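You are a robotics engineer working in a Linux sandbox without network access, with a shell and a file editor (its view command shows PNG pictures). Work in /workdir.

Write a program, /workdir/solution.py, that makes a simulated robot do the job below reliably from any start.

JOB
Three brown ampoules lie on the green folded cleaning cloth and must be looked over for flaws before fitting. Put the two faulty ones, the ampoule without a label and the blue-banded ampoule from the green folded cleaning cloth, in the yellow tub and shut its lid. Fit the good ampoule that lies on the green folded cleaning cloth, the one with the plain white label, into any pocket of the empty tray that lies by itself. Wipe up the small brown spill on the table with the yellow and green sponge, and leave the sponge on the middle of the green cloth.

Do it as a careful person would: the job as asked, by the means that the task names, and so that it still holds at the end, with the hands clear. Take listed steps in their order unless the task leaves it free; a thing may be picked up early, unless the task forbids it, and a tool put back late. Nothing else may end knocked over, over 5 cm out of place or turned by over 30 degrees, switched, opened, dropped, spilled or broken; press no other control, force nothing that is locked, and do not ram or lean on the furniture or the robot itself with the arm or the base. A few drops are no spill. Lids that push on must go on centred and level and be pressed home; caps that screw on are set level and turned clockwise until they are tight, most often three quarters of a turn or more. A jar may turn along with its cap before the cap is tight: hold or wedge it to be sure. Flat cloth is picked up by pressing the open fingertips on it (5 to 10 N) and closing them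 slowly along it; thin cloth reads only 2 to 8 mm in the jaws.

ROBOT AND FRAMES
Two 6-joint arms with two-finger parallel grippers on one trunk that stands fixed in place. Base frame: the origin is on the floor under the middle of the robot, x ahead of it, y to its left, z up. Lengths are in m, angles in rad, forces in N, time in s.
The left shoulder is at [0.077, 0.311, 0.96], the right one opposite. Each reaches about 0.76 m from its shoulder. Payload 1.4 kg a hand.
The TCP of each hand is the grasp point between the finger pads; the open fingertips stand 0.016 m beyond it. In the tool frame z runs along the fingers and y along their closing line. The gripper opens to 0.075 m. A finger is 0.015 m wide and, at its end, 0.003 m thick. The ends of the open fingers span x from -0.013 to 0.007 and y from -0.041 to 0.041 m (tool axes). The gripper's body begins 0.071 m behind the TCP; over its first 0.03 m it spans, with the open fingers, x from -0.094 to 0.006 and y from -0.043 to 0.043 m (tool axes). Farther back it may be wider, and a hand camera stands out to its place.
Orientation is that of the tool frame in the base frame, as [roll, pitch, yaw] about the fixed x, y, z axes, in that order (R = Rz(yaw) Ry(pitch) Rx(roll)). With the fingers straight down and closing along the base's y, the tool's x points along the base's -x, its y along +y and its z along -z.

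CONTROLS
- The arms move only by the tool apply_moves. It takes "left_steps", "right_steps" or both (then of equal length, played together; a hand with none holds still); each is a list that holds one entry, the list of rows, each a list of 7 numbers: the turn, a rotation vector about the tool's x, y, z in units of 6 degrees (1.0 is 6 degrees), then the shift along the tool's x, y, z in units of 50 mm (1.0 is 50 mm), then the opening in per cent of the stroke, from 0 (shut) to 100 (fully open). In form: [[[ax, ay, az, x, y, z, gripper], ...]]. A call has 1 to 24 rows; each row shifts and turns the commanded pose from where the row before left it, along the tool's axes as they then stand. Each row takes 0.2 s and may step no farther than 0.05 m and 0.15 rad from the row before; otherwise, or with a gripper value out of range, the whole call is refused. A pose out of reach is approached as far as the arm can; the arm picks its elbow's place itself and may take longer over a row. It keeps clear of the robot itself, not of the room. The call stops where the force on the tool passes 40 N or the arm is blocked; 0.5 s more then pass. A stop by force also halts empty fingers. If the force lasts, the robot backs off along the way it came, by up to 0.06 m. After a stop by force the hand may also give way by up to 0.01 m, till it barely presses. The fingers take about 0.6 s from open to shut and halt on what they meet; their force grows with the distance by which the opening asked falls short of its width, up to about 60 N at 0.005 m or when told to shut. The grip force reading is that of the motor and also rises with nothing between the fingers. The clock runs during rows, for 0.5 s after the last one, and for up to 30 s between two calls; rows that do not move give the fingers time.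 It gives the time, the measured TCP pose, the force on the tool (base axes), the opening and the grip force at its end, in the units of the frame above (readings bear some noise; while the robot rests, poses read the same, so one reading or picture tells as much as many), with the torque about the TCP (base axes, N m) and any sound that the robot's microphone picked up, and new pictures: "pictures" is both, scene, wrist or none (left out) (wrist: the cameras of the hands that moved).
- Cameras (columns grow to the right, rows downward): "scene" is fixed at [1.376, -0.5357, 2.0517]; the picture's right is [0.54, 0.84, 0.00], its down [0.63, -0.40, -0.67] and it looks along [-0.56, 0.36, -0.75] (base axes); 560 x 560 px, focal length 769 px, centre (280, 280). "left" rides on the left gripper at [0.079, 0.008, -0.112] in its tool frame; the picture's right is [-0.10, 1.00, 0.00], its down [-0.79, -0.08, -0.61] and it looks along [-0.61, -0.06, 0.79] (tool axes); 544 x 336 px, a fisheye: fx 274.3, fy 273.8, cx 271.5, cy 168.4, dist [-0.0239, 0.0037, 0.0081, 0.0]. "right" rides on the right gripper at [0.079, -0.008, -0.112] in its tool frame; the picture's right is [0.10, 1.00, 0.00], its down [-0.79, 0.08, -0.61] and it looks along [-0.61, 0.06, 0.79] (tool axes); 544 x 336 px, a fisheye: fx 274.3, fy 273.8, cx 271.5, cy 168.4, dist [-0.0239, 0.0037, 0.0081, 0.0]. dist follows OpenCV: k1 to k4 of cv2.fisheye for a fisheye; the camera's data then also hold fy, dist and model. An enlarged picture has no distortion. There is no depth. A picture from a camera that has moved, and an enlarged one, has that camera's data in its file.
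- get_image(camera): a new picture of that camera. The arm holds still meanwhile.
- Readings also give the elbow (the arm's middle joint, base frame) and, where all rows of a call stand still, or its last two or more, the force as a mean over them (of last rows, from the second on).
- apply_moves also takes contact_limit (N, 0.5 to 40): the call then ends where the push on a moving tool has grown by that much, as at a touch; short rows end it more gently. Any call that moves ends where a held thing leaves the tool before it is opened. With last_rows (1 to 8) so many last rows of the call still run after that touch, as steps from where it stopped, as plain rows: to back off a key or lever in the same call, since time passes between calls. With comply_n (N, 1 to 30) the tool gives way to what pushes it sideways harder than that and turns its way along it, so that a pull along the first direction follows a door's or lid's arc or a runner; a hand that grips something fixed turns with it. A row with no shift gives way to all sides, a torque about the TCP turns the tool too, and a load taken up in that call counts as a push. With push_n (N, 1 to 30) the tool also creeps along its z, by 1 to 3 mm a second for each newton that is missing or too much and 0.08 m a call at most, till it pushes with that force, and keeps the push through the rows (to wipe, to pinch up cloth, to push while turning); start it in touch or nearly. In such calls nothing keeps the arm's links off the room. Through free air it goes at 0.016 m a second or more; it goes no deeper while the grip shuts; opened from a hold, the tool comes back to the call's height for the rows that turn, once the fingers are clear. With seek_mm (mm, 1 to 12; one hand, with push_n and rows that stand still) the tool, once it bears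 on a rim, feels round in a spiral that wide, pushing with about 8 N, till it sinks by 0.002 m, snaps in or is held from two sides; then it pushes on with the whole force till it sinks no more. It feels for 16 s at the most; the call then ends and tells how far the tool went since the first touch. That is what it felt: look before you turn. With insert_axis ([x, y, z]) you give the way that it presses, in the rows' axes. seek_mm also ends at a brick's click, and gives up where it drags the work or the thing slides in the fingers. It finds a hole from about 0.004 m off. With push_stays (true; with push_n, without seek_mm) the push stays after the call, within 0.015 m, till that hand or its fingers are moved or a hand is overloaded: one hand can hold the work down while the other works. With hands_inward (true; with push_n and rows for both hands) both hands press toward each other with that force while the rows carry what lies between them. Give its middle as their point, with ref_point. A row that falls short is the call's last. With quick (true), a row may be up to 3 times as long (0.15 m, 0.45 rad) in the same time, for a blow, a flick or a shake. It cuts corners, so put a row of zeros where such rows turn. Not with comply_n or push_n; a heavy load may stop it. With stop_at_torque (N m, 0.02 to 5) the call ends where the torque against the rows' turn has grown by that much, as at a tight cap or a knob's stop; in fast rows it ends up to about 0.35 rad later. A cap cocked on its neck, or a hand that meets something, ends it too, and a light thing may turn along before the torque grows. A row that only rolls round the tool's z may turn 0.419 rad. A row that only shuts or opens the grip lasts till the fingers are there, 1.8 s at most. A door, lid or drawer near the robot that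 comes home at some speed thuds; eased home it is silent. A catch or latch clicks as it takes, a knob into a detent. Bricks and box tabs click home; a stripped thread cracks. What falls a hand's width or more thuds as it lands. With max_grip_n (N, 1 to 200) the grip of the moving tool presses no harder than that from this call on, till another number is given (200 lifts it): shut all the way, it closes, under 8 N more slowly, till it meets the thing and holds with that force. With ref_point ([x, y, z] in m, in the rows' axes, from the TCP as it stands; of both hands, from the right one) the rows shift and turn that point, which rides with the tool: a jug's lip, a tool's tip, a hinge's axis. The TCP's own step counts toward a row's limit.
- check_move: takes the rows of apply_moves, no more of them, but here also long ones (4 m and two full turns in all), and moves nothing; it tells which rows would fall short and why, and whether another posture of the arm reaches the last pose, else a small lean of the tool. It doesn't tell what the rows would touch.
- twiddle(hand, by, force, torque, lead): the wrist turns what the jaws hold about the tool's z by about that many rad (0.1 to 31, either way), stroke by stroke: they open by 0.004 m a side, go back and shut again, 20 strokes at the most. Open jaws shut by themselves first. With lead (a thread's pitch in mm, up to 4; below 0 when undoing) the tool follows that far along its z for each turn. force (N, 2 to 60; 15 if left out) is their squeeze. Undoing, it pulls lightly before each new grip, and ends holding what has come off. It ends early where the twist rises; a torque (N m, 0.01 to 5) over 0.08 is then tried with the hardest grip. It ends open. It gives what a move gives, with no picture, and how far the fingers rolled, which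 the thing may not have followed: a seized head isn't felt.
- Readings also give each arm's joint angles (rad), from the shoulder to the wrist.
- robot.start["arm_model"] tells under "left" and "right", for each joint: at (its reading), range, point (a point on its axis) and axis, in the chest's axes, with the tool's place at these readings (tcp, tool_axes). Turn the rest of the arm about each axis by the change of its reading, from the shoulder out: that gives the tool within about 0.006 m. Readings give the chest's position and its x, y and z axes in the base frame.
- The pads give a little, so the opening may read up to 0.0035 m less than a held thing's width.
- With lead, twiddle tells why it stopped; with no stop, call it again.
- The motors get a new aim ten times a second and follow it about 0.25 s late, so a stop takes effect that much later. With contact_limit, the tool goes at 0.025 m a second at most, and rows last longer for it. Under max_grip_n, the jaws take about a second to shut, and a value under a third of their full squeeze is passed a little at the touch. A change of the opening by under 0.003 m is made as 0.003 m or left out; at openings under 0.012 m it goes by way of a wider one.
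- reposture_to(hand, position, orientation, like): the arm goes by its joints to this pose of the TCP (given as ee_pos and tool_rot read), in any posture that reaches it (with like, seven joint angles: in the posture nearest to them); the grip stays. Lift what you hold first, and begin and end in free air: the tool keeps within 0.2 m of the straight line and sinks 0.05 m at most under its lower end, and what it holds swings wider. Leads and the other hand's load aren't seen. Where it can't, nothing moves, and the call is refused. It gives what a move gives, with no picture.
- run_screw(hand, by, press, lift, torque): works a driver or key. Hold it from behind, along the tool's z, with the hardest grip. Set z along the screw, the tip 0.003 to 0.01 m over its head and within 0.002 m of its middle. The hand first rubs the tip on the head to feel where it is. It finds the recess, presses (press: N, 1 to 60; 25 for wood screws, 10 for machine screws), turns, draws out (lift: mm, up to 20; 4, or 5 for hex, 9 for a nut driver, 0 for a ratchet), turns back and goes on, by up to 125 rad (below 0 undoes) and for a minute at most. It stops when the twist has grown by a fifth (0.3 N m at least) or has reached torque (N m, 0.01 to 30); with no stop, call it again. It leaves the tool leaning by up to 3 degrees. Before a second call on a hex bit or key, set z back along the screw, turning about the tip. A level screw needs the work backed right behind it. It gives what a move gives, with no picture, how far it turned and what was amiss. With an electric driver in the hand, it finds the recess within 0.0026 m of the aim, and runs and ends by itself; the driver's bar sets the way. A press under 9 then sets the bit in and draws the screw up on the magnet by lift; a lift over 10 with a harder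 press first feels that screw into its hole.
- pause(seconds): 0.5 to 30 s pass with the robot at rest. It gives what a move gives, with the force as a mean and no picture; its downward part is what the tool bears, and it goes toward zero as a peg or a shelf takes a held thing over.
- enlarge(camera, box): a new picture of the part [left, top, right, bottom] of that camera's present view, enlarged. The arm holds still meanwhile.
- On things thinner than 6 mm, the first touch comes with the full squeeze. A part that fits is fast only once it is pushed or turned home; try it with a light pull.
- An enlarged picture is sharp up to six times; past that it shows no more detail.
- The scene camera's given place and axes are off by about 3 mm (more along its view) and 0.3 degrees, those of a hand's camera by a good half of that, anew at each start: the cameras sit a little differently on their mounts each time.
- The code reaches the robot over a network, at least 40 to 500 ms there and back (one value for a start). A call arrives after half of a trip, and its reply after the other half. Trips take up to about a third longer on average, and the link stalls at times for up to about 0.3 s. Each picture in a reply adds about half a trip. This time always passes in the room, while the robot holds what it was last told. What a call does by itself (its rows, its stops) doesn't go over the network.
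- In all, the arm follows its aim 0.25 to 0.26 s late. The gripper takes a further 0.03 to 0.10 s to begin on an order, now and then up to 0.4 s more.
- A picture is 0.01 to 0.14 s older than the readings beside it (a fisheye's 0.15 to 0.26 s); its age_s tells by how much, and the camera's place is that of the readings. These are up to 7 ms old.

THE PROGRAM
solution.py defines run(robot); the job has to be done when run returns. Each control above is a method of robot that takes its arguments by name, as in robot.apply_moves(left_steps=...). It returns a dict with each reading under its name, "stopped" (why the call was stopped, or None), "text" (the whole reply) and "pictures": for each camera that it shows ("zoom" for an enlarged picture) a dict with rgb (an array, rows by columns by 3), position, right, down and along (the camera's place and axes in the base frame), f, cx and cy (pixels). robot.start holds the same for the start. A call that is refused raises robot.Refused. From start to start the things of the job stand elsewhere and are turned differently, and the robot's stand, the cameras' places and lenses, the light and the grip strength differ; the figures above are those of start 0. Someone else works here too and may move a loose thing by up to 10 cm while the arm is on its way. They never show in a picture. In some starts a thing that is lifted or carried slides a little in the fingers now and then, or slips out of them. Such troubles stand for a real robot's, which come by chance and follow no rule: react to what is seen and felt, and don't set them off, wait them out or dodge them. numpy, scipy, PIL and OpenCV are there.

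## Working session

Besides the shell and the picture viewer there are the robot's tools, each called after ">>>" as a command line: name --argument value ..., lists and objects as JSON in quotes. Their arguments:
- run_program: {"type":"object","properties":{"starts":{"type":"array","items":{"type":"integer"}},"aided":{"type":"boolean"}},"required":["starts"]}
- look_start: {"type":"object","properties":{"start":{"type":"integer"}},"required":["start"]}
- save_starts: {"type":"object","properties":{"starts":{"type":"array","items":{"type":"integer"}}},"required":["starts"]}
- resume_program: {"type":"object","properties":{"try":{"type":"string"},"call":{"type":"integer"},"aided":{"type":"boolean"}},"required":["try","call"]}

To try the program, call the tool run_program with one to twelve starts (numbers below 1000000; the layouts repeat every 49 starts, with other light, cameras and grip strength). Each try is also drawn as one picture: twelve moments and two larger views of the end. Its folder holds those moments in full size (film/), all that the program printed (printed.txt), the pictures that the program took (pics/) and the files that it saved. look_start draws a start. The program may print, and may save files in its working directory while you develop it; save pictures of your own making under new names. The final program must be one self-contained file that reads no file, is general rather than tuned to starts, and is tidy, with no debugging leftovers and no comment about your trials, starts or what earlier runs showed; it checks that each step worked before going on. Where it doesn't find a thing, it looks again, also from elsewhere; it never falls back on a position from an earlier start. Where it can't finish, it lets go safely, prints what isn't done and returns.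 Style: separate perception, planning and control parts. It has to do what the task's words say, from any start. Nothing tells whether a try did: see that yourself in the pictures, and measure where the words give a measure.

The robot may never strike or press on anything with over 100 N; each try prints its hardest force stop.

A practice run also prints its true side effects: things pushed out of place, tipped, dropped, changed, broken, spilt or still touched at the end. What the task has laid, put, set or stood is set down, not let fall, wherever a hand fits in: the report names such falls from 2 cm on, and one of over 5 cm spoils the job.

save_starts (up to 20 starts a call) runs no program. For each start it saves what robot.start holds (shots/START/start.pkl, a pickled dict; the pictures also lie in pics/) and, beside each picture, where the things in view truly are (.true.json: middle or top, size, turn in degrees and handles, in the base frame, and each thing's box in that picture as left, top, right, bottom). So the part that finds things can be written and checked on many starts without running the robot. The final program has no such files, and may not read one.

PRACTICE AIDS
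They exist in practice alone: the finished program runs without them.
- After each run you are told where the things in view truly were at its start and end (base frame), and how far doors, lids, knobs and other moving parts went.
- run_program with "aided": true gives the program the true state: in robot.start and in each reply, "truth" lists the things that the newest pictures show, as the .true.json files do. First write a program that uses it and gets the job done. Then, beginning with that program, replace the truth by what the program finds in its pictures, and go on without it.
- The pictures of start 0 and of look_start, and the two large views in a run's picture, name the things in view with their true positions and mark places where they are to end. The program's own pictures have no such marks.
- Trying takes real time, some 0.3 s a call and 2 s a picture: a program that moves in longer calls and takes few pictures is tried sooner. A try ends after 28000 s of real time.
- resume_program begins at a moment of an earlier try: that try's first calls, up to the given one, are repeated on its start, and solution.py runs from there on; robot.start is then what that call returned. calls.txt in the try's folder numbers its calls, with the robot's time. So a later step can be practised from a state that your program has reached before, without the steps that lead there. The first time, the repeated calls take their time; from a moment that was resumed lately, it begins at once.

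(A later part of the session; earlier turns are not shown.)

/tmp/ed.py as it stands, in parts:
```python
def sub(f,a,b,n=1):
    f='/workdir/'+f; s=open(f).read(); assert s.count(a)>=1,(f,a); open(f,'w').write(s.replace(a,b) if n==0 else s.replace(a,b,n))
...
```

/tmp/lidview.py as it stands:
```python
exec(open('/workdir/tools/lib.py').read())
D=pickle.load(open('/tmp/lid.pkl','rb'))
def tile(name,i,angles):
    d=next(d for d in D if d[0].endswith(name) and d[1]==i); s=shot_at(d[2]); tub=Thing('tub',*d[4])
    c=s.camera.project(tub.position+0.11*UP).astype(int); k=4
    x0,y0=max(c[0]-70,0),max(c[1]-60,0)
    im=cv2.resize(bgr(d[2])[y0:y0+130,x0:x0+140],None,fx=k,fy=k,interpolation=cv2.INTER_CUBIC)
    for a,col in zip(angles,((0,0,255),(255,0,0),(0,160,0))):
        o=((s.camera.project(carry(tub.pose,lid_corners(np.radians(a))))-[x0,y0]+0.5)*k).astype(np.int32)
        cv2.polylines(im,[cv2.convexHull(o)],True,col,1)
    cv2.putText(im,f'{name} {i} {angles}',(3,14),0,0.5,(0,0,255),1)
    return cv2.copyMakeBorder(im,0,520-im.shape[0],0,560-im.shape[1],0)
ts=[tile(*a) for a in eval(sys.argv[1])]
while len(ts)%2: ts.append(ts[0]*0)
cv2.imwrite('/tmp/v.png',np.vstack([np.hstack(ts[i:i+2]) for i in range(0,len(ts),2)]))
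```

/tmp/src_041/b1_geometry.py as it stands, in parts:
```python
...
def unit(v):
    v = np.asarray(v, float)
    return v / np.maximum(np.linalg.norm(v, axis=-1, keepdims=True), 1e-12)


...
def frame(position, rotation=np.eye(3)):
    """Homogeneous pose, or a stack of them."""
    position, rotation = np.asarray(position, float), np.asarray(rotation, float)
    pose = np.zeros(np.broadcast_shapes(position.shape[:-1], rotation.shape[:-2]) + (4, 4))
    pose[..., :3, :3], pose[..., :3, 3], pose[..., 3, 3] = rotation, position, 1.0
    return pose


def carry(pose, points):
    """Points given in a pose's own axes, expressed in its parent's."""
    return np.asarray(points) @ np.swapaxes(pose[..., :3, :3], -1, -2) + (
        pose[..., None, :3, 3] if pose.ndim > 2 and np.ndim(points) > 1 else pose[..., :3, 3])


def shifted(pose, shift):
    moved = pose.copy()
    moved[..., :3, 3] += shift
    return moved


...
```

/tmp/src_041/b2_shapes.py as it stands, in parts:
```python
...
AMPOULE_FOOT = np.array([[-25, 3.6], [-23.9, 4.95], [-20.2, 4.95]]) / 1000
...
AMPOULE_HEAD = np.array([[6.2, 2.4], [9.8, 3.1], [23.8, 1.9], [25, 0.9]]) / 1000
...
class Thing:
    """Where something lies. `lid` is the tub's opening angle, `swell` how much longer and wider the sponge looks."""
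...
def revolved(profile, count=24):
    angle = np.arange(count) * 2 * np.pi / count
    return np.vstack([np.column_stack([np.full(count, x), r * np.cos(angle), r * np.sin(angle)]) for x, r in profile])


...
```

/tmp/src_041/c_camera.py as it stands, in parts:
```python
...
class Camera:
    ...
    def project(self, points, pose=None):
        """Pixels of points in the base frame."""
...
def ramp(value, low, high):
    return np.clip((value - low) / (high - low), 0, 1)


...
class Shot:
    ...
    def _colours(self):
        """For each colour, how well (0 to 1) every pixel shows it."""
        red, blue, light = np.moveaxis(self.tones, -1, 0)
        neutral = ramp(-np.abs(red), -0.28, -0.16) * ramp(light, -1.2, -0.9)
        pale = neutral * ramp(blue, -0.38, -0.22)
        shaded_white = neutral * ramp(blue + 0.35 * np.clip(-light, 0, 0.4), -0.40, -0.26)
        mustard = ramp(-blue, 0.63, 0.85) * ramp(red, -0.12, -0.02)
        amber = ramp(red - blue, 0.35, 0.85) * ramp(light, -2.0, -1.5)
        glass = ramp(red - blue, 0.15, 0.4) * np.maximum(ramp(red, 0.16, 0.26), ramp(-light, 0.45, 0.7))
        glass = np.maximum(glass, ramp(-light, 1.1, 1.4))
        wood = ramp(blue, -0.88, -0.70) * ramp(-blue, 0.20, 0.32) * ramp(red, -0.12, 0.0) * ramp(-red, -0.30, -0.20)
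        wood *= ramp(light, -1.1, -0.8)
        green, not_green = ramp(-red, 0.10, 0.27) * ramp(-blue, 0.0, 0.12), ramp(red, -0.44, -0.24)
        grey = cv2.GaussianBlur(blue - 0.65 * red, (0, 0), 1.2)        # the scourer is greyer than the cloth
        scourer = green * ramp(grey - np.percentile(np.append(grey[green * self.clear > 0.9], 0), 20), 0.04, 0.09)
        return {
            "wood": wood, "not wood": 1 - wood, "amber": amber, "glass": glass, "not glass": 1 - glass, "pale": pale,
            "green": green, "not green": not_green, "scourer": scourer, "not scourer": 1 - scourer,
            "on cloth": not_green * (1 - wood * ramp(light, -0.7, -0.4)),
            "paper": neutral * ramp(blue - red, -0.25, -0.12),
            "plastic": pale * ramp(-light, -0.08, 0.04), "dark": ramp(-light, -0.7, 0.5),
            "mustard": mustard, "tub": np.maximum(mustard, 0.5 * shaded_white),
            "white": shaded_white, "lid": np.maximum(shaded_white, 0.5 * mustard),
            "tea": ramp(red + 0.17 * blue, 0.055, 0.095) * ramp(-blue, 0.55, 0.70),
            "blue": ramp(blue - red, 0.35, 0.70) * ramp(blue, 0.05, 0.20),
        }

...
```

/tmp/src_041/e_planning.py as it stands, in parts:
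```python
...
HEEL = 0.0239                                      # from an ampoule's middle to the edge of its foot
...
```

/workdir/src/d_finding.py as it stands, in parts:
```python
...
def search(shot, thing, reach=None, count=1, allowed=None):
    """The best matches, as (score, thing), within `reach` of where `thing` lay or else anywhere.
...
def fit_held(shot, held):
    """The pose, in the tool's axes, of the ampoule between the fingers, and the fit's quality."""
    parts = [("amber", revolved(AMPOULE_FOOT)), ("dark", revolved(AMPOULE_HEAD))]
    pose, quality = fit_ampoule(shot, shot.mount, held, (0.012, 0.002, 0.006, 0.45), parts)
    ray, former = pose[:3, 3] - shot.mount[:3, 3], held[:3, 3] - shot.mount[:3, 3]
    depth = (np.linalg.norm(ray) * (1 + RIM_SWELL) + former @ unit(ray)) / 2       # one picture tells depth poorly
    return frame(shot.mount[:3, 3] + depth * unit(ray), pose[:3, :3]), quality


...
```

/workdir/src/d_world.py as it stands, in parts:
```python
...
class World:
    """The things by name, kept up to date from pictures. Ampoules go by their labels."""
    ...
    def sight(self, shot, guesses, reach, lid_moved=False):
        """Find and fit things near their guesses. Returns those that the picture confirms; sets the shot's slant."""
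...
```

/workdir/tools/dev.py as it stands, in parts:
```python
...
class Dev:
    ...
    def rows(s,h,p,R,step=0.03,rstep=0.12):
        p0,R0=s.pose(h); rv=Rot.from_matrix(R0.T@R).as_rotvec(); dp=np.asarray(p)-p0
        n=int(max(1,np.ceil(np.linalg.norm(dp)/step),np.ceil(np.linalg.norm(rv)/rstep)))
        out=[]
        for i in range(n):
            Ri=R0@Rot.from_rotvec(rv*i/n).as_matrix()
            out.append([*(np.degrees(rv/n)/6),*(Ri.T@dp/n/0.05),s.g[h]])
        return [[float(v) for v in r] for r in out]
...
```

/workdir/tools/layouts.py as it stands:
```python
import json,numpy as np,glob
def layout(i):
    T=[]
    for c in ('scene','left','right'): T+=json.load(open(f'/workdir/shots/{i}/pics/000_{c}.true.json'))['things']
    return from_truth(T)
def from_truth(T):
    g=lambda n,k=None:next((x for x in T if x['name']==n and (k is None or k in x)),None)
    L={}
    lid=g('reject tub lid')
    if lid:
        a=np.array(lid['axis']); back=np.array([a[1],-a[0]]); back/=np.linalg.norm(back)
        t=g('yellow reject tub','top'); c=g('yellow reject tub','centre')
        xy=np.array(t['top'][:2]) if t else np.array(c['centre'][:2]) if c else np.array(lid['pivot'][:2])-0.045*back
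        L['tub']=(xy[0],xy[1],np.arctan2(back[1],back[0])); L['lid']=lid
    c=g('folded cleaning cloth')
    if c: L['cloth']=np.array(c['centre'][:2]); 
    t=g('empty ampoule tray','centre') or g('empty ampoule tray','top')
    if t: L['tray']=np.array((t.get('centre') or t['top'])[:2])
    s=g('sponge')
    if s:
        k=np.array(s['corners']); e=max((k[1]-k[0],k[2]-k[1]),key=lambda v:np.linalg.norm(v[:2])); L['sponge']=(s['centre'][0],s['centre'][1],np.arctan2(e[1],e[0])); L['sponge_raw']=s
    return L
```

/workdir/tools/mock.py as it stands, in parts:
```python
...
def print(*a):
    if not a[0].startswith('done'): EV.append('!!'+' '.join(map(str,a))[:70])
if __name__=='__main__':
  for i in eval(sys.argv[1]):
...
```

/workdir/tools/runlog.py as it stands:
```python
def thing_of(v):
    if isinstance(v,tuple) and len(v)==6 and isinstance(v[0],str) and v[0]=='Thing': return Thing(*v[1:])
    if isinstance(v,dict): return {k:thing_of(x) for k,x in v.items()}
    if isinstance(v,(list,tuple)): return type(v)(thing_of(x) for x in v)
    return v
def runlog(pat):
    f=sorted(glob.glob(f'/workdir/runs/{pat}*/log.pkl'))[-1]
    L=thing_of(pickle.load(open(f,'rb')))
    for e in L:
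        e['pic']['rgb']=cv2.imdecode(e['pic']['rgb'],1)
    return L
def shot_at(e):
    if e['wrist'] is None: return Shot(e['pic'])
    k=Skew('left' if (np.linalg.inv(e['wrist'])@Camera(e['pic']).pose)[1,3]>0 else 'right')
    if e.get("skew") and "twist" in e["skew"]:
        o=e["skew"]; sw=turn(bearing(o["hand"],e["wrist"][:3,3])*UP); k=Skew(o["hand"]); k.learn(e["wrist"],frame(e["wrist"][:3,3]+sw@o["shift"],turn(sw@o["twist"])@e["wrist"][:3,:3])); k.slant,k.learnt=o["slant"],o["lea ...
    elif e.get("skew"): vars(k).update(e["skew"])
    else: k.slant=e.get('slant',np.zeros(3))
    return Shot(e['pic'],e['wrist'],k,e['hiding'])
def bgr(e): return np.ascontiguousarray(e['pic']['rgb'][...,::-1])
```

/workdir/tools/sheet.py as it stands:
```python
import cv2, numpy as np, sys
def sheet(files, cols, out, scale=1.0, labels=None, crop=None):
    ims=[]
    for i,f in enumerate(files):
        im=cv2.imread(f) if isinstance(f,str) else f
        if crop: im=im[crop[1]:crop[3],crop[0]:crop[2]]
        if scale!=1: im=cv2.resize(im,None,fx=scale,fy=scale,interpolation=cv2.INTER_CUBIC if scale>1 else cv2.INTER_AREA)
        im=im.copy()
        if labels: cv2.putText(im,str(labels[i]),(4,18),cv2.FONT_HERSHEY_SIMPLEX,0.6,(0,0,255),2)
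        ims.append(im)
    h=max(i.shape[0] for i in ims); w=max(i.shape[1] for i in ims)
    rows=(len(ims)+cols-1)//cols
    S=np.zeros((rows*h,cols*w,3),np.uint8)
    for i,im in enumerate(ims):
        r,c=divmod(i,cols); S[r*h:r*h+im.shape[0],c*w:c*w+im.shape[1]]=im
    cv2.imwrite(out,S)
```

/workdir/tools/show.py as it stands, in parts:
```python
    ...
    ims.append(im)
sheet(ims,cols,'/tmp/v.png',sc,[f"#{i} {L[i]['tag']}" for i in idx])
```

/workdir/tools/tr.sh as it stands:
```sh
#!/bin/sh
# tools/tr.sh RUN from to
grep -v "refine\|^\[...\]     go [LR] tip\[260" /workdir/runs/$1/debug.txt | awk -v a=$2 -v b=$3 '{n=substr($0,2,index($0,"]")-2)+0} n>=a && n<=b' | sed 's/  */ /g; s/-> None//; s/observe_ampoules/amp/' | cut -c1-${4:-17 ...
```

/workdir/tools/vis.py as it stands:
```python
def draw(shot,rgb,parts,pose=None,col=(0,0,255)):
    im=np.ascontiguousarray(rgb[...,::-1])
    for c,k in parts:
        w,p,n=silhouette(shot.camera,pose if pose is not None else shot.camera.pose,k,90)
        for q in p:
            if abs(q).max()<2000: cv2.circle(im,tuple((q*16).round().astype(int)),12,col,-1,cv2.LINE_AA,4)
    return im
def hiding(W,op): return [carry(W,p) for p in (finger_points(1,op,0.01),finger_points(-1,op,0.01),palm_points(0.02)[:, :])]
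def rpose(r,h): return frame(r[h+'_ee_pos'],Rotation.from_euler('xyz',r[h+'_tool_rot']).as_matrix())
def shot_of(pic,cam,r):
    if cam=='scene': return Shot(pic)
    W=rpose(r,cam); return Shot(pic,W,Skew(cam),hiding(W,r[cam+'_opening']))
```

```bash
cd /workdir && cat > /tmp/lid3.py <<'EOF'
exec(open('/workdir/tools/lib.py').read())
D=pickle.load(open('/tmp/lid.pkl','rb'))
for name,i,e,g,t,r in D:
    w=World(); new=w.sight(shot_at(e),{'tub':Thing('tub',*g)},0.12,True).get('tub')
    a=None if r is None else round(np.degrees(r[2])); b=new and round(np.degrees(new.lid))
    if a is None or b is None or abs(a-b)>7 or np.linalg.norm(new.position-r[0])>0.004: print(name,i,'prior',round(np.degrees(g[2])),'old',a,'new',b, None if a is None or b is None else round(1000*np.linalg.norm(new.position-r[0])),flush=True)
print('end')
EOF
(python3 /tmp/lid3.py > /tmp/lid3.txt 2>&1 &); for r in 147018 147011; do tools/tr.sh 041_start$r 100 260 150 | grep -v "go [LR]" | awk '/fit_good/{f=1} f{print} /done: fit/{exit}' | grep "heel\|seated\|PRINT\|pick\|grip\|{tray"; echo; done
```

```text
[152] > pick L plain
[153] grip L 0.021  0.0207 tip[412, 45, 812] t7
[157] sight #39 -> {tray[438, 23, 720] y-1} 
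[162] sight #42 -> {tray[443, 23, 720] y-1} 
[172] grip L 0 15  0.0143 tip[447, 14, 730] t25
[173] grip L 0.021  0.0213 tip[446, 14, 730] t25
[175] grip L 0  0.0136 tip[443, 16, 731] t24
[176] grip L 0.021  0.0207 tip[443, 17, 730] t24
[178] grip L 0  0.0143 tip[441, 18, 731] t24
[179] grip L 0.021  0.0211 tip[441, 18, 731] t24
[181] grip L 0  0.0092 tip[441, 18, 734] t23
[186] sight #45 -> {tray[439, 27, 720] y-1} 
[187] sight_heel L -> [-17.6, -11.1, 27.5] est [3.6, -11.1, 39.6] held [-4.2, -0.0, 13.8] -24
[192] sight #47 -> {tray[439, 27, 720] y-0} 
[193] sight_heel L -> [-20.5, -7.0, 14.3] est [0.5, -7.0, 26.8] held [-4.2, -0.0, 13.8] -24
[198] sight #49 -> {tray[439, 27, 720] y0} 
[199] sight_heel L -> [-20.4, -7.7, 11.9] est [0.5, -7.9, 24.5] held [-4.2, -0.0, 13.8] -24
[202] sight #51 -> {tray[442, 21, 720] y1} 
[203] sight_heel L -> [-18.7, -6.7, 9.0] est [2.1, -6.7, 21.9] held [-4.2, -0.0, 13.8] -24
[208] sight #53 -> {tray[442, 21, 720] y1} 
[209] sight_heel L -> [-22.3, -5.9, 10.3] est [-1.4, -5.9, 22.9] held [-4.2, -0.0, 13.8] -24
[212] sight #55 -> {tray[443, 22, 720] y0} 
[213] sight_heel L -> [-21.1, -6.3, 6.1] est [-0.2, -6.1, 18.7] held [-4.2, -0.0, 13.8] -24
[216] sight #57 -> {tray[444, 21, 720] y1} 
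[217] sight_heel L -> [-21.1, -6.3, 5.4] est [-0.3, -6.3, 18.1] held [-4.2, -0.0, 13.8] -24
[218] grip L 0.021  0.0211 tip[443, 14, 732] t44
[221] sight #59 -> {tray[445, 22, 720] y0} 
[222] lies_seated #60 -> True 
[222] PRINT done: fit the good ampoule into the tray

[129] > pick L plain
[130] grip L 0.032  0.0318 tip[412, 34, 817] t7
[144] grip L 0 15  0.0096 tip[493, 162, 736] t6
[149] sight #27 -> {tray[439, 10, 720] y1} 
[150] sight_heel L -> [-22.0, -2.4, 30.0] est [-1.2, -2.6, 42.8] held [-4.3, -0.7, 11.3] -7
[155] sight #29 -> {tray[439, 11, 720] y1} 
[156] sight_heel L -> [-21.0, -7.2, 14.9] est [-0.7, -7.2, 28.4] held [-4.0, -0.7, 10.8] -7
[161] sight #31 -> {tray[438, 10, 720] y1} 
[162] sight_heel L -> [-21.1, -6.8, 12.1] est [-0.8, -6.8, 25.7] held [-4.1, -0.7, 10.5] -7
[165] sight #33 -> {tray[436, 10, 720] y0} 
[166] sight_heel L -> [-19.6, -6.2, 0.9] est [0.3, -6.2, 15.1] held [-5.7, -0.6, 13.0] -5
[172] sight #35 -> {tray[434, 12, 720] y-0} 
[173] sight_heel L -> [-22.0, -10.3, 12.7] est [-1.3, -10.1, 25.5] held [-4.4, -0.9, 11.6] -7
[178] sight #37 -> {tray[430, 14, 720] y-1} 
[179] sight_heel L -> [-17.5, -10.0, 12.7] est [2.8, -9.5, 26.4] held [-4.0, -0.8, 10.9] -7
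[184] sight #39 -> {tray[430, 15, 720] y-1} 
[185] sight_heel L -> [-22.1, -6.6, 11.7] est [-1.8, -6.5, 25.2] held [-3.5, -0.6, 10.8] -7
[188] sight #41 -> {tray[429, 17, 720] y-1} 
[189] sight_heel L -> [-17.6, -6.0, -0.3] est [1.9, -6.0, 14.4] held [-6.4, -0.6, 14.7] -4
[193] sight #43 -> {tray[429, 18, 720] y-1} 
[194] sight_heel L -> [-26.0, -7.6, 13.5] est [-4.9, -7.5, 25.7] held [-5.3, -0.8, 12.5] -7
[199] sight #45 -> {tray[429, 18, 720] y-2} 
[200] sight_heel L -> [-21.6, -6.5, 12.5] est [-1.3, -6.4, 26.0] held [-4.6, -0.8, 11.2] -7
[203] sight #47 -> {tray[426, 21, 720] y-2} 
[204] sight_heel L -> [-16.5, -6.5, -0.9] est [2.9, -6.3, 14.0] held [-7.4, -0.7, 15.2] -3
[210] sight #49 -> {tray[425, 20, 720] y-3} 
[211] sight_heel L -> [-24.4, -9.3, 14.6] est [-3.2, -9.1, 26.8] held [-5.2, -0.9, 13.0] -7
[216] sight #51 -> {tray[425, 20, 720] y-3} 
[217] sight_heel L -> [-22.7, -7.5, 12.4] est [-2.4, -7.5, 26.0] held [-4.8, -0.8, 11.6] -7
[220] sight #53 -> {tray[426, 22, 720] y-2} 
[221] sight_heel L -> [-22.1, -9.3, 6.9] est [-1.9, -9.4, 20.6] held [-3.9, -0.6, 11.0] -7
[226] sight #55 -> {tray[426, 22, 720] y-2} 
[227] sight_heel L -> [-22.6, -6.8, 11.6] est [-2.3, -6.9, 25.2] held [-3.8, -0.6, 10.6] -7
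[230] sight #57 -> {tray[425, 22, 720] y-3} 
[231] sight_heel L -> [-19.2, -6.5, 1.3] est [0.6, -6.4, 15.5] held [-5.3, -0.6, 12.6] -5
[234] sight #59 -> {tray[424, 22, 720] y-3} 
[235] sight_heel L -> [-22.7, -6.2, 3.1] est [-1.9, -6.1, 15.8] held [-4.3, -0.7, 11.3] -8
[236] grip L 0.021  0.0206 tip[420, 16, 730] t27
[239] sight #61 -> {tray[425, 22, 720] y-3} 
[240] lies_seated #62 -> True 
[240] PRINT done: fit the good ampoule into the tray
```

```bash
cd /workdir && cat > /tmp/dipstat.py <<'EOF'
import re,glob,os,sys,numpy as np
ray=np.array([-0.083,0,0.123]); ray/=np.linalg.norm(ray)
for d in sorted(sum((glob.glob(f'/workdir/runs/{p}*') for p in sys.argv[1:]),[])):
    f=d+'/debug.txt'
    if not os.path.exists(f): continue
    txt=re.sub(r' +',' ',open(f).read())
    R=[(np.array(eval(m.group(1))),np.array(eval(m.group(2))),int(m.group(3))) for m in re.finditer(r'sight_heel . -> (\[[^\]]*\]) est \[[^\]]*\] held (\[[^\]]*\]) (-?\d+)',txt)]
    if not R: continue
    s=[]
    for a,b in zip(R,R[1:]):
        if a[0][2]>8.5 and b[0][2]<8.5:
            dv=b[1]-a[1]; s.append(f"[al{b[0][0]:.1f} h{b[0][2]:.1f} ray{dv@ray:+.1f} a{b[2]-a[2]:+d}]")
    print(os.path.basename(d)[:3],os.path.basename(d)[9:],len(R),'notflat' if 'lie flat' in txt else '',*s[:3])
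EOF
python3 /tmp/dipstat.py 033 037 041; tools/tr.sh 041_start147018 100 153 150 | grep -v "go [LR]" | awk '/fit_good/{f=1} f{print}' | grep "heel\|seated\|PRINT\|pick\|grip\|{tray\|amp"
```

```text
033 1003 5  [al-21.8 h3.6 ray+0.0 a+0]
033 1004 4  [al-21.7 h2.8 ray+1.1 a+1]
033 1005 7  [al-20.2 h2.7 ray+0.5 a+0]
033 1006 6  [al-23.5 h3.0 ray+0.0 a+0]
037 14703 5  [al-22.6 h2.7 ray+0.0 a+0]
037 21417 4  [al-22.0 h3.2 ray+0.0 a+0]
037 28133 5  [al-24.0 h5.4 ray+0.7 a-2] [al-23.7 h3.4 ray-0.3 a-3]
037 34847 8  [al-19.1 h1.0 ray+2.8 a+2] [al-21.2 h3.1 ray+0.0 a+0]
037 41566 5  [al-22.3 h2.5 ray+0.0 a+0]
037 48281 4  [al-21.2 h2.7 ray+0.8 a+0]
037 54995 6  [al-20.6 h8.2 ray+0.0 a+0] [al-23.1 h5.8 ray+1.0 a-1]
037 61711 4  [al-22.9 h3.2 ray-0.2 a+0]
037 68432 15  [al-19.5 h1.0 ray+3.1 a+3] [al-16.3 h-1.3 ray+5.0 a+4] [al-17.6 h-0.4 ray+3.2 a+3]
037 75146 14  [al-19.2 h0.4 ray+3.0 a+3] [al-18.8 h0.3 ray+2.2 a+3] [al-18.3 h0.3 ray+3.0 a+3]
037 81863 5  [al-22.0 h5.0 ray+0.0 a+0]
037 88578 4  [al-21.5 h2.4 ray-0.0 a+1]
041 102006 4  [al-20.7 h1.7 ray+0.0 a+0]
041 108722 6  [al-19.0 h4.1 ray-0.1 a-1] [al-21.0 h3.5 ray+0.8 a+0]
041 115438 3  [al-23.1 h3.9 ray-0.2 a-1]
041 122153 3  [al-21.0 h2.7 ray+0.2 a-2]
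041 128867 5  [al-24.4 h8.4 ray-0.0 a-1] [al-21.6 h3.4 ray+0.1 a-1]
041 135582 8  [al-17.6 h0.1 ray+4.7 a+4] [al-23.4 h3.4 ray-1.2 a+0]
041 147000 3  [al-23.0 h3.1 ray+0.0 a+0]
041 147011 17  [al-19.6 h0.9 ray+3.0 a+2] [al-17.6 h-0.3 ray+4.9 a+3] [al-16.5 h-0.9 ray+4.9 a+4]
041 147018 10 notflat [al-21.9 h2.1 ray+0.0 a+0] [al-21.1 h6.1 ray+0.0 a+0]
041 147028 4  [al-20.6 h1.7 ray+1.7 a+1]
041 147029 5  [al-20.5 h3.0 ray-0.3 a+0] [al-21.4 h3.1 ray-0.1 a+0]
041 95292 5  [al-21.0 h8.0 ray-0.7 a+0] [al-21.2 h3.7 ray+0.3 a+0]
[145] > fit_good_ampoule 
[145] > find_ampoule plain
[149] amp #36 plain -> True {ampoule[445, 15, 727] y-4}
[152] > pick L plain
[153] grip L 0.021  0.0207 tip[412, 45, 812] t7
```

```bash
cd /workdir && tools/tr.sh 041_start147018 90 150 150 | grep -v "go [LR]" | awk '/done: shut/{f=1} f{print}' | grep "heel\|seated\|PRINT\|pick\|grip\|{tray\|amp"; grep -n "lies_seated" runs/041_start147018/debug.txt; cat /tmp/lid3.txt
```

```text
[ 98] PRINT done: shut the tub's lid
[ 98] > fit_good_ampoule 
[ 98] > find_ampoule plain
[103] amp #21 plain -> True {ampoule[496, 165, 745] y-2}
[106] > pick L plain
[107] grip L 0.032  0.0323 tip[409, 40, 817] t6
[110] amp #23 plain -> True {ampoule[495, 166, 745] y-1}
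[119] grip L 0 15  0.0097 tip[494, 166, 741] t12
[124] sight #25 -> {tray[439, 24, 720] y-0} 
[125] sight_heel L -> [-20.7, -5.3, 25.7] est [-0.1, -5.5, 38.9] held [-3.7, 0.0, 13.0] -12
[130] sight #27 -> {tray[440, 24, 720] y-0} 
[131] sight_heel L -> [-22.1, -5.9, 11.7] est [-1.8, -5.9, 25.2] held [-3.7, 0.0, 13.0] -12
[134] sight #29 -> {tray[438, 25, 720] y-0} 
[135] sight_heel L -> [-21.9, -6.4, 2.1] est [-1.6, -6.2, 15.7] held [-3.7, 0.0, 13.0] -12
[136] grip L 0.021  0.0207 tip[435, 19, 731] t34
[139] sight #31 -> {tray[438, 24, 720] y-0} 
[140] lies_seated #32 -> False 
[143] sight #33 -> {tray[438, 24, 720] y-0} 
[144] lies_seated #34 -> False 
[144] PRINT trouble: the ampoule does not lie flat in its pocket
[145] > fit_good_ampoule 
[145] > find_ampoule plain
[149] amp #36 plain -> True {ampoule[445, 15, 727] y-4}
192:[140]     lies_seated #32 -> False 
195:[144]     lies_seated #34 -> False 
271:[222]     lies_seated #60 -> True 
```

```bash
cd /workdir && cat > /tmp/heldview.py <<'EOF'
exec(open('/workdir/tools/lib.py').read())
import re
def helds(run):
    txt=re.sub(r' +',' ',open(f'/workdir/runs/{run}/debug.txt').read()); out=[]; last=None
    for l in txt.split('\n'):
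        m=re.search(r'sight #(\d+) -> \{tray',l)
        if m: last=int(m.group(1))
        m=re.search(r'sight_heel . -> (\[[^\]]*\]) est \[[^\]]*\] held (\[[^\]]*\]) (-?\d+)',l)
        if m:
            a=np.radians(int(m.group(3))); x=np.array([-np.cos(a),0,-np.sin(a)])
            z=np.array([np.sin(a),0,-np.cos(a)])
            out.append((last+1,frame(np.array(eval(m.group(2)))/1000,np.column_stack([x,np.cross(z,x),z])),eval(m.group(1))))
    return out
if __name__=='__main__':
    ts=[]
    for run,ks in eval(sys.argv[1]):
        L=runlog(run); H=helds(run)
        for k in ks:
            i,h,heel=H[k]; h0=H[max(k-1,0)][1]; s=shot_at(L[i]); f,q=fit_held(s,h0); im=bgr(L[i])
            for pose,col in ((h0,(255,0,0)),(f,(0,0,255))):
                for part in (AMPOULE_FOOT,AMPOULE_HEAD):
                    o=s.camera.project(carry(pose,revolved(part)),s.mount).round().astype(np.int32); cv2.polylines(im,[cv2.convexHull(o)],True,col,1)
            im=cv2.resize(im,(400,400)); cv2.putText(im,f'{run[9:]} #{i} q{q:.2f} {(1000*(f-h0)[:3,3]).round(1)}',(3,14),0,0.45,(0,0,255),1); ts.append(im)
    while len(ts)%3: ts.append(ts[0]*0)
    cv2.imwrite('/tmp/v.png',np.vstack([np.hstack(ts[i:i+3]) for i in range(0,len(ts),3)]))
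EOF
python3 /tmp/heldview.py "[('041_start147018',[0,1,2]),('041_start147011',[2,3,7])]"
```

```text
(no output)
```

View /tmp/v.png

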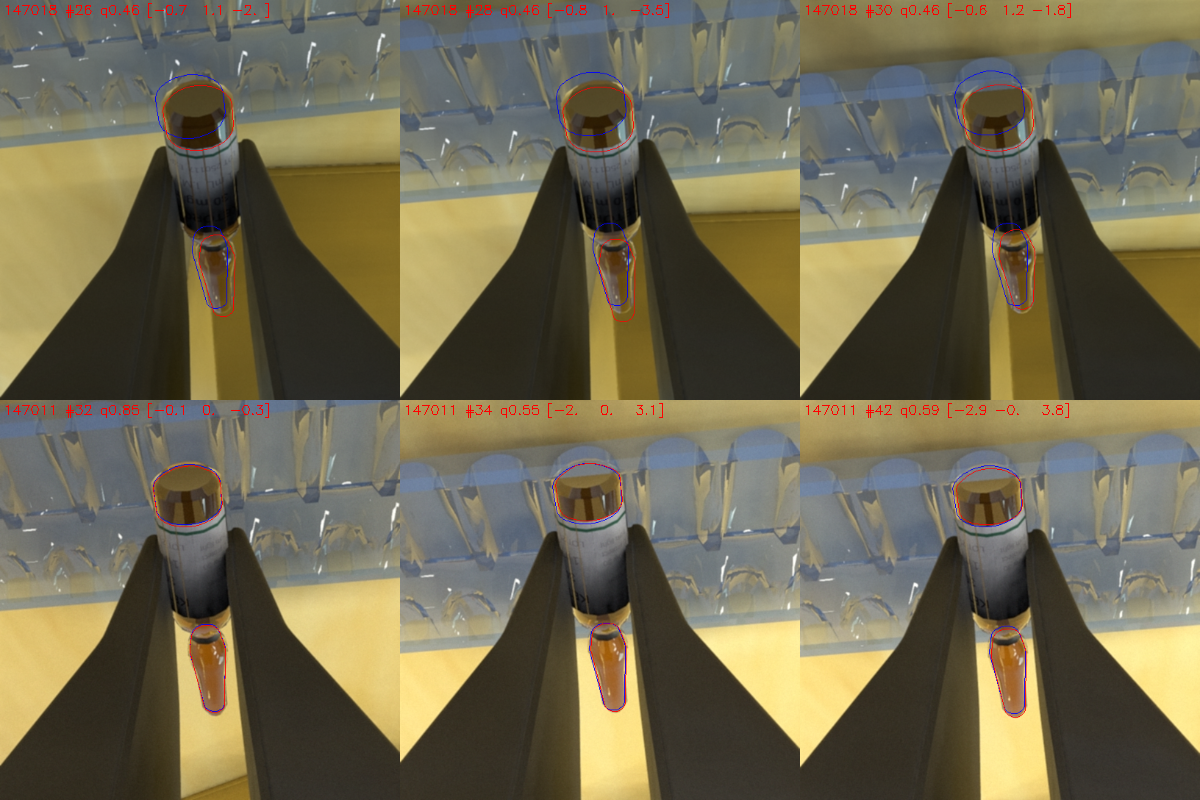

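```bash
cd /workdir && cat /tmp/lid3.txt; cat > /tmp/heldstat.py <<'EOF'
import sys; sys.argv=['x']; __name__='m'
exec(open('/tmp/heldview.py').read())
import os
_fo=fit_outline; last={}
def fit_outline(*a,**k):
    r=_fo(*a,**k); last['s']=r[1]; return r
out=[]
for d in sum((sorted(glob.glob(f'/workdir/runs/{p}*')) for p in ('029','032','033','037','041')),[]):
    run=os.path.basename(d)
    try: L=runlog(run); H=helds(run)
    except Exception: continue
    for k,(i,h,heel) in enumerate(H):
        h0=H[max(k-1,0)][1]
        try: f,q=fit_held(shot_at(L[i]),h0)
        except Exception as x: continue
        out.append((run,k,heel[2],*last['s'],*(1000*(f-h0)[:3,3]),np.degrees(np.arcsin(h0[2,0])-np.arcsin(f[2,0]))))
pickle.dump(out,open('/tmp/held.pkl','wb'))
EOF
python3 /tmp/heldstat.py; python3 - <<'EOF'
import pickle,numpy as np
np.set_printoptions(precision=2,suppress=True,linewidth=170)
o=pickle.load(open('/tmp/held.pkl','rb')); a=np.array([r[2:] for r in o]); print(len(a))
for nm,m in (('free',a[:,0]>7),('dip',a[:,0]<=7)):
    print(nm,m.sum(),'foot',np.percentile(a[m,1],[0,2,10,50]),'head',np.percentile(a[m,2],[0,2,10,50]),'rejected',((a[m,1]+a[m,2])<=1).sum())
for r in o:
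    if (r[3]+r[4]<=1.05 or r[3]<0.6) and r[2]>7: print(r[0],r[1],np.array(r[2:]))
m=a[:,0]<=7; d=np.linalg.norm(a[m,3:6],axis=1)
for lo,hi in ((0,.4),(.4,.5),(.5,.6),(.6,.7),(.7,.8),(.8,1.1)):
    k=(a[m,1]>=lo)&(a[m,1]<hi)
    if k.any(): print('dip foot',lo,hi,k.sum(),'shift',np.percentile(d[k],[50,90,100]))
EOF
```

```text
281
free 203 foot [0.56 0.75 0.9  0.94] head [0.   0.   0.03 0.55] rejected 33
dip 78 foot [0.33 0.38 0.42 0.58] head [0.   0.03 0.17 0.56] rejected 16
029_start197275 0 [26.9   0.95  0.   -0.69  0.95 -3.31  0.93]
029_start197275 1 [12.1   0.95  0.02 -0.61  0.86 -3.04 -0.18]
029_start197275 4 [12.    0.95  0.   -0.09 -0.38 -2.96  4.87]
029_start296571 0 [22.9   0.93  0.09  0.12 -0.    0.8  -1.72]
029_start395853 0 [30.6   0.88  0.02 -2.91  0.79 -2.51 -0.09]
029_start544777 0 [26.2   0.93  0.07  0.38  0.   -0.55 -0.37]
029_start644034 0 [26.7   0.87  0.01 -0.59  0.83 -0.65 -3.12]
029_start644034 1 [ 13.1    0.74   0.16   0.54   1.07   2.8  -15.34]
032_start544777 0 [28.7   0.92  0.   -1.79 -0.78 -1.14  0.61]
032_start700058 0 [26.2   0.81  0.   -0.77 -2.27  1.41 -3.92]
032_start723451 0 [31.6   0.91  0.    2.83  0.96  2.33 -2.38]
032_start723451 1 [10.5   0.95  0.06  3.14  0.92 -1.16  2.22]
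032_start723451 2 [11.4   0.94  0.04  0.58 -0.02 -0.04 -0.91]
032_start734512 0 [25.6   0.92  0.03  0.22 -1.3  -0.47  2.88]
032_start734512 2 [ 7.1   0.91  0.09  0.56  0.26  0.67 -0.49]
033_start1003 0 [25.    0.75  0.23  3.25 -1.27  2.87 -6.78]
033_start1003 1 [15.1   0.93  0.04  3.24 -1.07  0.32 -1.61]
037_start14703 0 [30.6   0.95  0.02  2.43 -2.23  0.59 -0.57]
037_start21417 0 [25.7   0.8   0.19 -2.42  1.72 -2.12 -3.3 ]
037_start21417 1 [17.7   0.75  0.26 -2.01  1.69 -0.35 -8.3 ]
037_start21417 2 [ 10.2    0.7    0.22   1.39   0.29   2.73 -10.02]
037_start28133 0 [25.8   0.94  0.11 -0.2   0.03 -0.25  0.46]
037_start54995 0 [27.6   0.95  0.02  3.36 -1.53  2.02  3.25]
037_start54995 1 [15.1   0.95  0.05  3.03 -2.01  3.13  1.86]
037_start54995 2 [ 8.2   0.91  0.02  3.08 -1.47  2.08  4.12]
037_start54995 3 [13.9   0.95  0.03  3.34 -1.43  1.36  3.96]
037_start88578 0 [30.9   0.87  0.17  1.25  0.49  0.65 -1.23]
041_start102006 0 [24.6   0.94  0.03  1.52  0.56 -2.1  -0.82]
041_start102006 1 [13.5   0.79  0.24  2.54  0.43  0.5  -8.86]
041_start102006 2 [11.3   0.93  0.05 -0.1   0.02 -2.5   3.9 ]
041_start115438 0 [30.    0.92  0.04 -1.    0.81 -1.3  -1.27]
041_start128867 0 [28.8   0.91  0.03 -0.29  0.76 -2.11  1.25]
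041_start147018 0 [25.7   0.91  0.02 -0.72  1.13 -1.99 -0.82]
041_start147018 1 [11.7   0.92  0.   -0.85  1.03 -3.51  0.36]
041_start147018 3 [27.5   0.84  0.01  4.33  0.33  4.27 -9.84]
041_start147018 4 [14.3   0.87  0.07  4.4   0.42  1.97  4.68]
041_start147018 5 [11.9   0.9   0.02  4.08  0.45  2.64  3.34]
041_start147018 6 [ 9.    0.63  0.01  1.53  0.53 -1.14 14.35]
041_start147018 7 [10.3   0.56  0.    1.08  0.28 -1.7  16.09]
dip foot 0 0.4 2 shift [3.16 4.57 4.93]
dip foot 0.4 0.5 26 shift [3.82 5.23 6.33]
dip foot 0.5 0.6 14 shift [1.78 4.59 4.94]
dip foot 0.6 0.7 13 shift [0.71 4.71 5.79]
dip foot 0.7 0.8 9 shift [0.93 1.95 2.27]
dip foot 0.8 1.1 14 shift [0.65 2.   5.08]
```

```bash
cd /workdir && python3 /tmp/heldview.py "[('029_start197275',[0]),('032_start723451',[1]),('037_start54995',[1]),('037_start21417',[2]),('041_start102006',[1]),('029_start644034',[1]),('041_start147018',[4,7]),('037_start14703',[0])]"; cat /tmp/lid3.txt
```

```text
033_start1001 23 prior 0 old 1 new 9 1
033_start1005 22 prior 60 old 62 new 48 2
```

View /tmp/v.png

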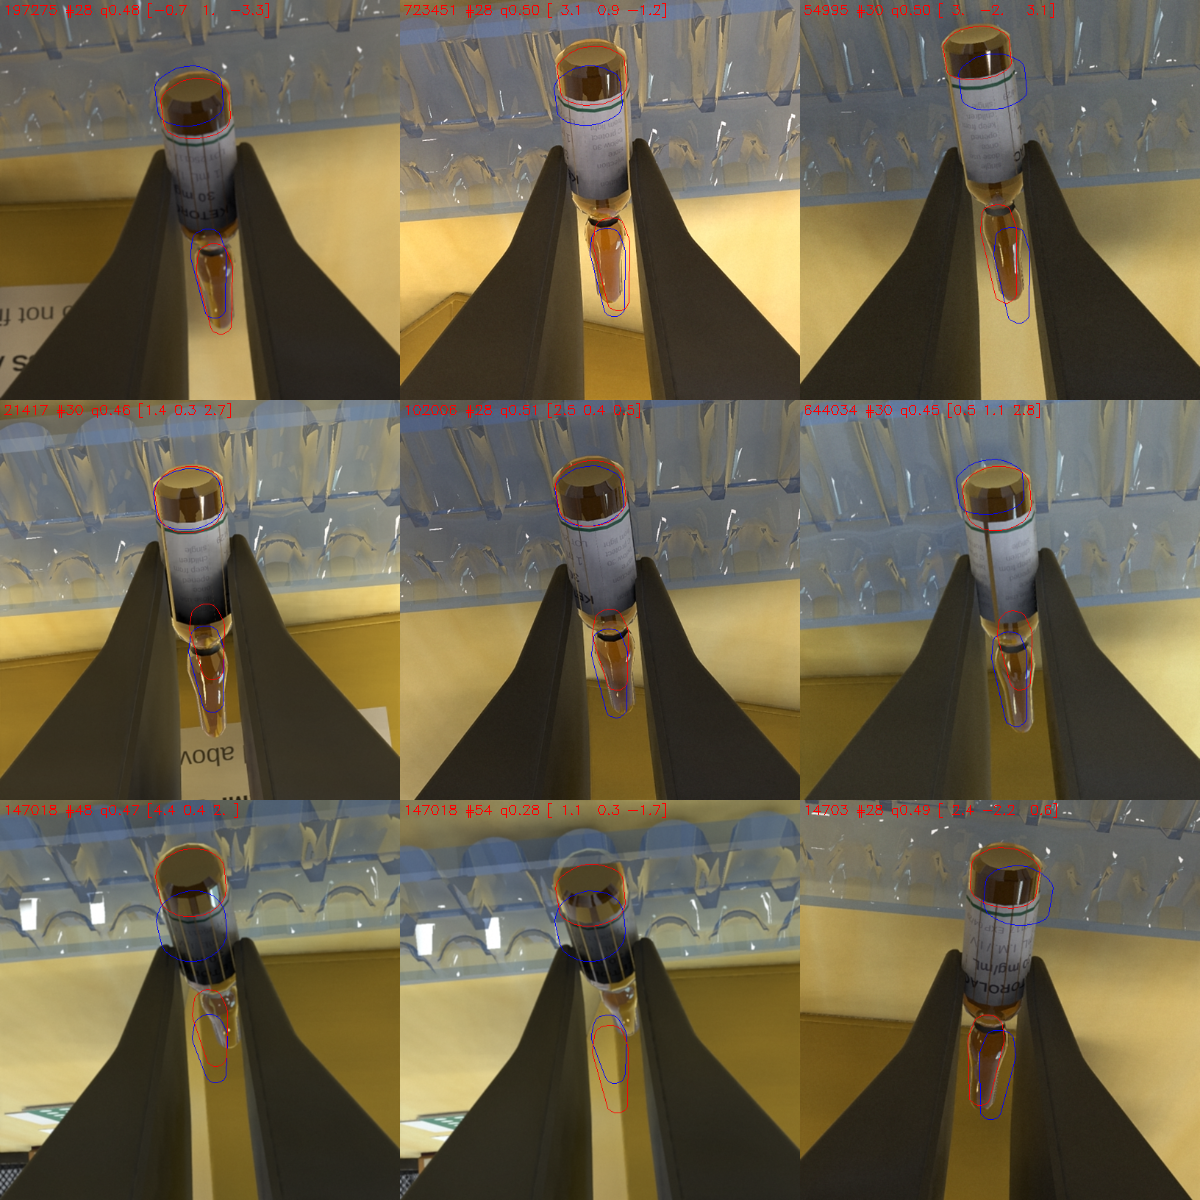

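```bash
cd /workdir && cat > /tmp/helddata.py <<'EOF'
import sys; sys.argv=['x']; __name__='m'
exec(open('/tmp/heldview.py').read())
import os
out=[]
for d in sum((sorted(glob.glob(f'/workdir/runs/{p}*')) for p in ('029','032','033','037','041')),[]):
    run=os.path.basename(d)
    try: L=runlog(run); H=helds(run)
    except Exception: continue
    for k,(i,h,heel) in enumerate(H[:8]):
        e={key:v for key,v in L[i].items() if key in ('pic','wrist','hiding','skew')}
        e['pic']=dict(e['pic'],rgb=cv2.imencode('.jpg',e['pic']['rgb'],[1,98])[1]) if 0 else e['pic']
        g=run+('b' if '147018' in run and k>2 else '')
        out.append((g,k,heel[2],H[max(k-1,0)][1] if k!=3 or '147018' not in run else h,e))
pickle.dump(out,open('/tmp/heldd.pkl','wb')); print(len(out))
EOF
python3 /tmp/helddata.py; cat > /tmp/heldtry.py <<'EOF'
exec(open('/workdir/tools/lib.py').read())
D=[d for d in pickle.load(open('/tmp/heldd.pkl','rb')) if d[2]>7]
_fo=fit_outline; last={}
def fit_outline(*a,**k):
    r=_fo(*a,**k); last['s']=r[1]; return r
V={'dark':lambda r,b,l:ramp(-l,-0.7,0.5),
   'red.2-.4':lambda r,b,l:ramp(r,0.2,0.4),
   'red.15-.35':lambda r,b,l:ramp(r,0.15,0.35),
   'red+blue':lambda r,b,l:ramp(r+0.2*b,0.03,0.2),
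   'red+blue2':lambda r,b,l:ramp(r+0.3*b,-0.02,0.12),
   }
R={k:[] for k in V}
for g,k,h,guess,e in D:
    s=shot_at(e)
    for nm,f in V.items():
        s.colours['dark']=f(*np.moveaxis(s.tones,-1,0)).astype(np.float32)
        p,q=fit_held(s,guess); R[nm].append((g,*last['s'],np.degrees(np.arcsin(p[2,0])),*(1000*carry(p,[-HEEL,0,-0.005]))))
pickle.dump(R,open('/tmp/heldr.pkl','wb'))
for nm,r in R.items():
    a=np.array([x[1:] for x in r]); g=np.array([x[0] for x in r]); dev=np.concatenate([a[g==u,2:]-np.median(a[g==u,2:],axis=0) for u in set(g)])
    print(nm,'foot',np.percentile(a[:,0],[2,10,50]).round(2),'head',np.percentile(a[:,1],[2,10,25,50]).round(2),'angle dev',np.percentile(np.abs(dev[:,0]),[75,90,98,100]).round(1),'heel dev',np.percentile(np.linalg.norm(dev[:,1:],axis=1),[75,90,98,100]).round(1))
EOF
time python3 /tmp/heldtry.py; cat /tmp/lid3.txt
```

```text
243
dark foot [0.75 0.9  0.94] head [0.   0.03 0.22 0.5 ] angle dev [ 0.4  1.7  6.7 10.6] heel dev [0.6 1.1 2.3 4.1]
red.2-.4 foot [0.68 0.75 0.91] head [0.11 0.28 0.35 0.44] angle dev [ 1.4  3.4  8.2 23.9] heel dev [1.1 2.  3.4 6.1]
red.15-.35 foot [0.67 0.76 0.92] head [0.12 0.33 0.43 0.53] angle dev [ 1.4  2.8  6.9 24. ] heel dev [0.9 1.5 3.9 5.4]
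red+blue foot [0.68 0.81 0.93] head [0.13 0.35 0.51 0.6 ] angle dev [ 0.4  1.5  3.4 23.7] heel dev [0.6 1.4 2.7 4.6]
red+blue2 foot [0.65 0.88 0.93] head [0.22 0.35 0.52 0.63] angle dev [0.3 1.  3.5 8.9] heel dev [0.6 1.2 2.3 3.9]
033_start1001 23 prior 0 old 1 new 9 1
033_start1005 22 prior 60 old 62 new 48 2
037_start54995 19 prior 0 old None new None None
041_start147011 17 prior 118 old 84 new 119 0
041_start147011 18 prior 60 old 113 new 122 0
041_start147011 19 prior 60 old 111 new 80 0
real	1m12.137s
user	1m3.265s
sys	0m4.914s
```

```bash
cd /workdir && python3 - <<'EOF'
s=open('/tmp/heldtry.py').read()
i=s.index("V={"); j=s.index("R={k")
s=s[:i]+"""V={'a':lambda r,b,l:ramp(r+0.3*b,-0.02,0.12),
 'b':lambda r,b,l:ramp(r+0.3*b,-0.05,0.15),
 'c':lambda r,b,l:ramp(r+0.25*b,0.0,0.15),
 'd':lambda r,b,l:ramp(r+0.4*b,-0.1,0.06),
 'e':lambda r,b,l:ramp(r+0.3*b-0.08*l,-0.0,0.16),
 'f':lambda r,b,l:ramp(r+0.3*b-0.15*l,0.0,0.22),
 'g':lambda r,b,l:ramp(r+0.4*b-0.15*l,-0.05,0.15),
 }
"""+s[j:]
open('/tmp/heldtry.py','w').write(s)
EOF
python3 /tmp/heldtry.py; cat /tmp/lid3.txt | tail -12
```

```text
a foot [0.65 0.88 0.93] head [0.22 0.35 0.52 0.63] angle dev [0.3 1.  3.5 8.9] heel dev [0.6 1.2 2.3 3.9]
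b foot [0.62 0.88 0.93] head [0.15 0.35 0.49 0.58] angle dev [0.3 1.3 3.7 9.1] heel dev [0.6 1.2 2.3 3.9]
c foot [0.65 0.87 0.93] head [0.18 0.36 0.54 0.63] angle dev [0.3 1.1 3.3 4.3] heel dev [0.7 1.2 2.2 3.7]
d foot [0.74 0.89 0.93] head [0.22 0.35 0.5  0.61] angle dev [0.3 0.9 2.8 3.8] heel dev [0.6 1.  2.1 3.9]
e foot [0.57 0.85 0.93] head [0.24 0.37 0.56 0.66] angle dev [0.3 1.1 3.1 5.1] heel dev [0.6 1.1 2.4 4.1]
f foot [0.59 0.83 0.93] head [0.21 0.38 0.56 0.65] angle dev [0.3 1.2 3.3 6.5] heel dev [0.7 1.1 2.3 4. ]
g foot [0.56 0.85 0.93] head [0.19 0.35 0.56 0.67] angle dev [ 0.3  1.2  3.2 10.2] heel dev [0.7 1.3 2.4 4.4]
041_start147011 19 prior 60 old 111 new 80 0
041_start95292 20 prior 60 old 117 new 72 0
041_start95292 21 prior 60 old 121 new 72 1
041_start95292 22 prior 60 old 117 new 71 1
041_start95292 23 prior 60 old 117 new 71 0
041_start95292 24 prior 60 old 122 new 71 1
041_start95292 25 prior 60 old 122 new 70 0
041_start95292 26 prior 60 old 118 new 70 1
041_start95292 27 prior 60 old 120 new 70 0
041_start95292 28 prior 60 old 121 new 70 0
041_start95292 29 prior 60 old 59 new 70 0
end
```

```bash
cd /workdir && grep -n '"dark"' src/*.py | cut -c1-140; python3 - <<'EOF'
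exec(open('/tmp/ed.py').read())
sub('src/c_camera.py','"dark": ramp(-light, -0.7, 0.5),','"rust": ramp(red + 0.4 * blue, -0.1, 0.06),')
sub('src/d_finding.py','("dark", revolved(AMPOULE_HEAD))','("rust", revolved(AMPOULE_HEAD))')
EOF
cat > /tmp/heldtry2.py <<'EOF'
exec(open('/workdir/tools/lib.py').read())
D=pickle.load(open('/tmp/heldd.pkl','rb'))
_fo=fit_outline; last={}
def fit_outline(*a,**k):
    r=_fo(*a,**k); last['s']=r[1]; return r
cur={}; rows=[]
for g,k,h,guess,e in D:
    s=shot_at(e); h0=cur.get(g,guess); p,q=fit_held(s,h0)
    if h>7:
        if last['s'][0]>0.65: cur[g]=p
        else: print('free rejected',g,k,last['s'])
        continue
    ray=unit(p[:3,3]-s.mount[:3,3]); fro=shifted(p,-ray*((p-h0)[:3,3]@ray))
    hl=lambda x:1000*(carry(x,[-HEEL,0,-0.005])-carry(h0,[-HEEL,0,-0.005]))@h0[:3,:3]
    rows.append((last['s'][0],g[9:],k,round(h),np.degrees(np.arcsin(h0[2,0])-np.arcsin(p[2,0])).round(),hl(p).round(1)[[0,2]],hl(fro).round(1)[[0,2]]))
for r in sorted(rows,key=lambda r:r[0]):
    if np.linalg.norm(r[-2])>2.0: print(round(r[0],2),*r[1:])
print(len(rows))
EOF
python3 /tmp/heldtry2.py; python3 /tmp/lidview.py "[('1001',23,(0,9)),('1005',22,(48,62))]"
```

```text
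src/c_camera.py:112:            "plastic": pale * ramp(-light, -0.08, 0.04), "dark": ramp(-light, -0.7, 0.5),
src/d_finding.py:284:    parts = [("amber", revolved(AMPOULE_FOOT)), ("dark", revolved(AMPOULE_HEAD))]
free rejected 032_start723451 1 [0.2545 0.6545]
free rejected 032_start723451 2 [0.4273 0.5273]
free rejected 041_start147018b 6 [0.4727 0.3273]
0.32 246924 5 -1 5.0 [ 3.6 -6.1] [ 0.5 -1.9]
0.33 246924 2 1 5.0 [ 3.8 -6.6] [ 0.6 -2.1]
0.34 147000 2 3 15.0 [ 8.8 -9. ] [ 4.  -4.2]
0.34 147011 3 1 5.0 [ 4.5 -6.5] [ 0.5 -1.9]
0.35 75146 3 0 4.0 [ 3.6 -5.4] [ 0.5 -1.6]
0.35 135582 4 0 4.0 [ 4.5 -6.1] [ 0.6 -1.6]
0.36 147011 7 0 5.0 [ 4.8 -6.4] [ 0.7 -1.8]
0.38 102006 3 2 2.0 [ 2.6 -3.2] [ 0.4 -0.7]
0.4 34847 4 1 3.0 [ 3.3 -4.4] [ 0.6 -1.2]
0.4 68432 5 -1 4.0 [ 3.4 -5.8] [ 0.1 -1.9]
0.41 147028 3 2 2.0 [ 1.6 -3.3] [-0.2 -1.2]
0.42 544777 2 3 10.0 [ 6.4 -6.4] [ 2.8 -2.6]
0.43 147656 2 1 3.0 [ 3.  -4.2] [ 0.4 -1.2]
0.43 41566 4 2 3.0 [ 2.8 -4.7] [ 0.4 -1.4]
0.43 48281 3 3 3.0 [ 2.9 -3.7] [ 0.4 -1. ]
0.43 68432 2 1 3.0 [ 2.4 -3.9] [ 0.2 -1.2]
0.44 296571 5 0 4.0 [ 3.6 -5.2] [ 0.6 -1.5]
0.44 712345 3 0 3.0 [ 3.  -5.5] [ 0.3 -1.4]
0.45 296571 2 -2 4.0 [ 4.4 -5.8] [ 0.9 -1.3]
0.45 644034 2 2 4.0 [ 2.3 -5.3] [-0.2 -1.9]
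0.45 723451 3 -2 3.0 [ 4.  -6.5] [ 0.  -1.6]
0.45 1006 5 3 3.0 [ 3.  -4.6] [ 0.5 -1.2]
0.45 75146 5 0 2.0 [ 1.9 -2.5] [ 0.4 -0.6]
0.46 700058 2 3 6.0 [ 4.8 -5.8] [ 1.4 -1.9]
0.47 21417 3 3 5.0 [ 3.4 -5.1] [ 0.8 -1.8]
0.48 594400 4 2 4.0 [ 2.2 -3.7] [ 0.6 -1.5]
0.49 723451 6 2 3.0 [ 3.4 -5.5] [ 0.1 -1.6]
0.49 1003 4 4 4.0 [ 3.6 -5.8] [ 0.3 -1.9]
0.5 594400 3 1 3.0 [ 2.4 -3.9] [ 0.4 -1.2]
0.51 14703 4 3 8.0 [ 4.1 -5. ] [ 2.  -2.5]
0.53 128867 4 3 1.0 [ 1.4 -2.3] [-0.  -0.6]
0.58 1004 3 3 3.0 [ 2.7 -3.7] [ 0.5 -0.9]
59
```

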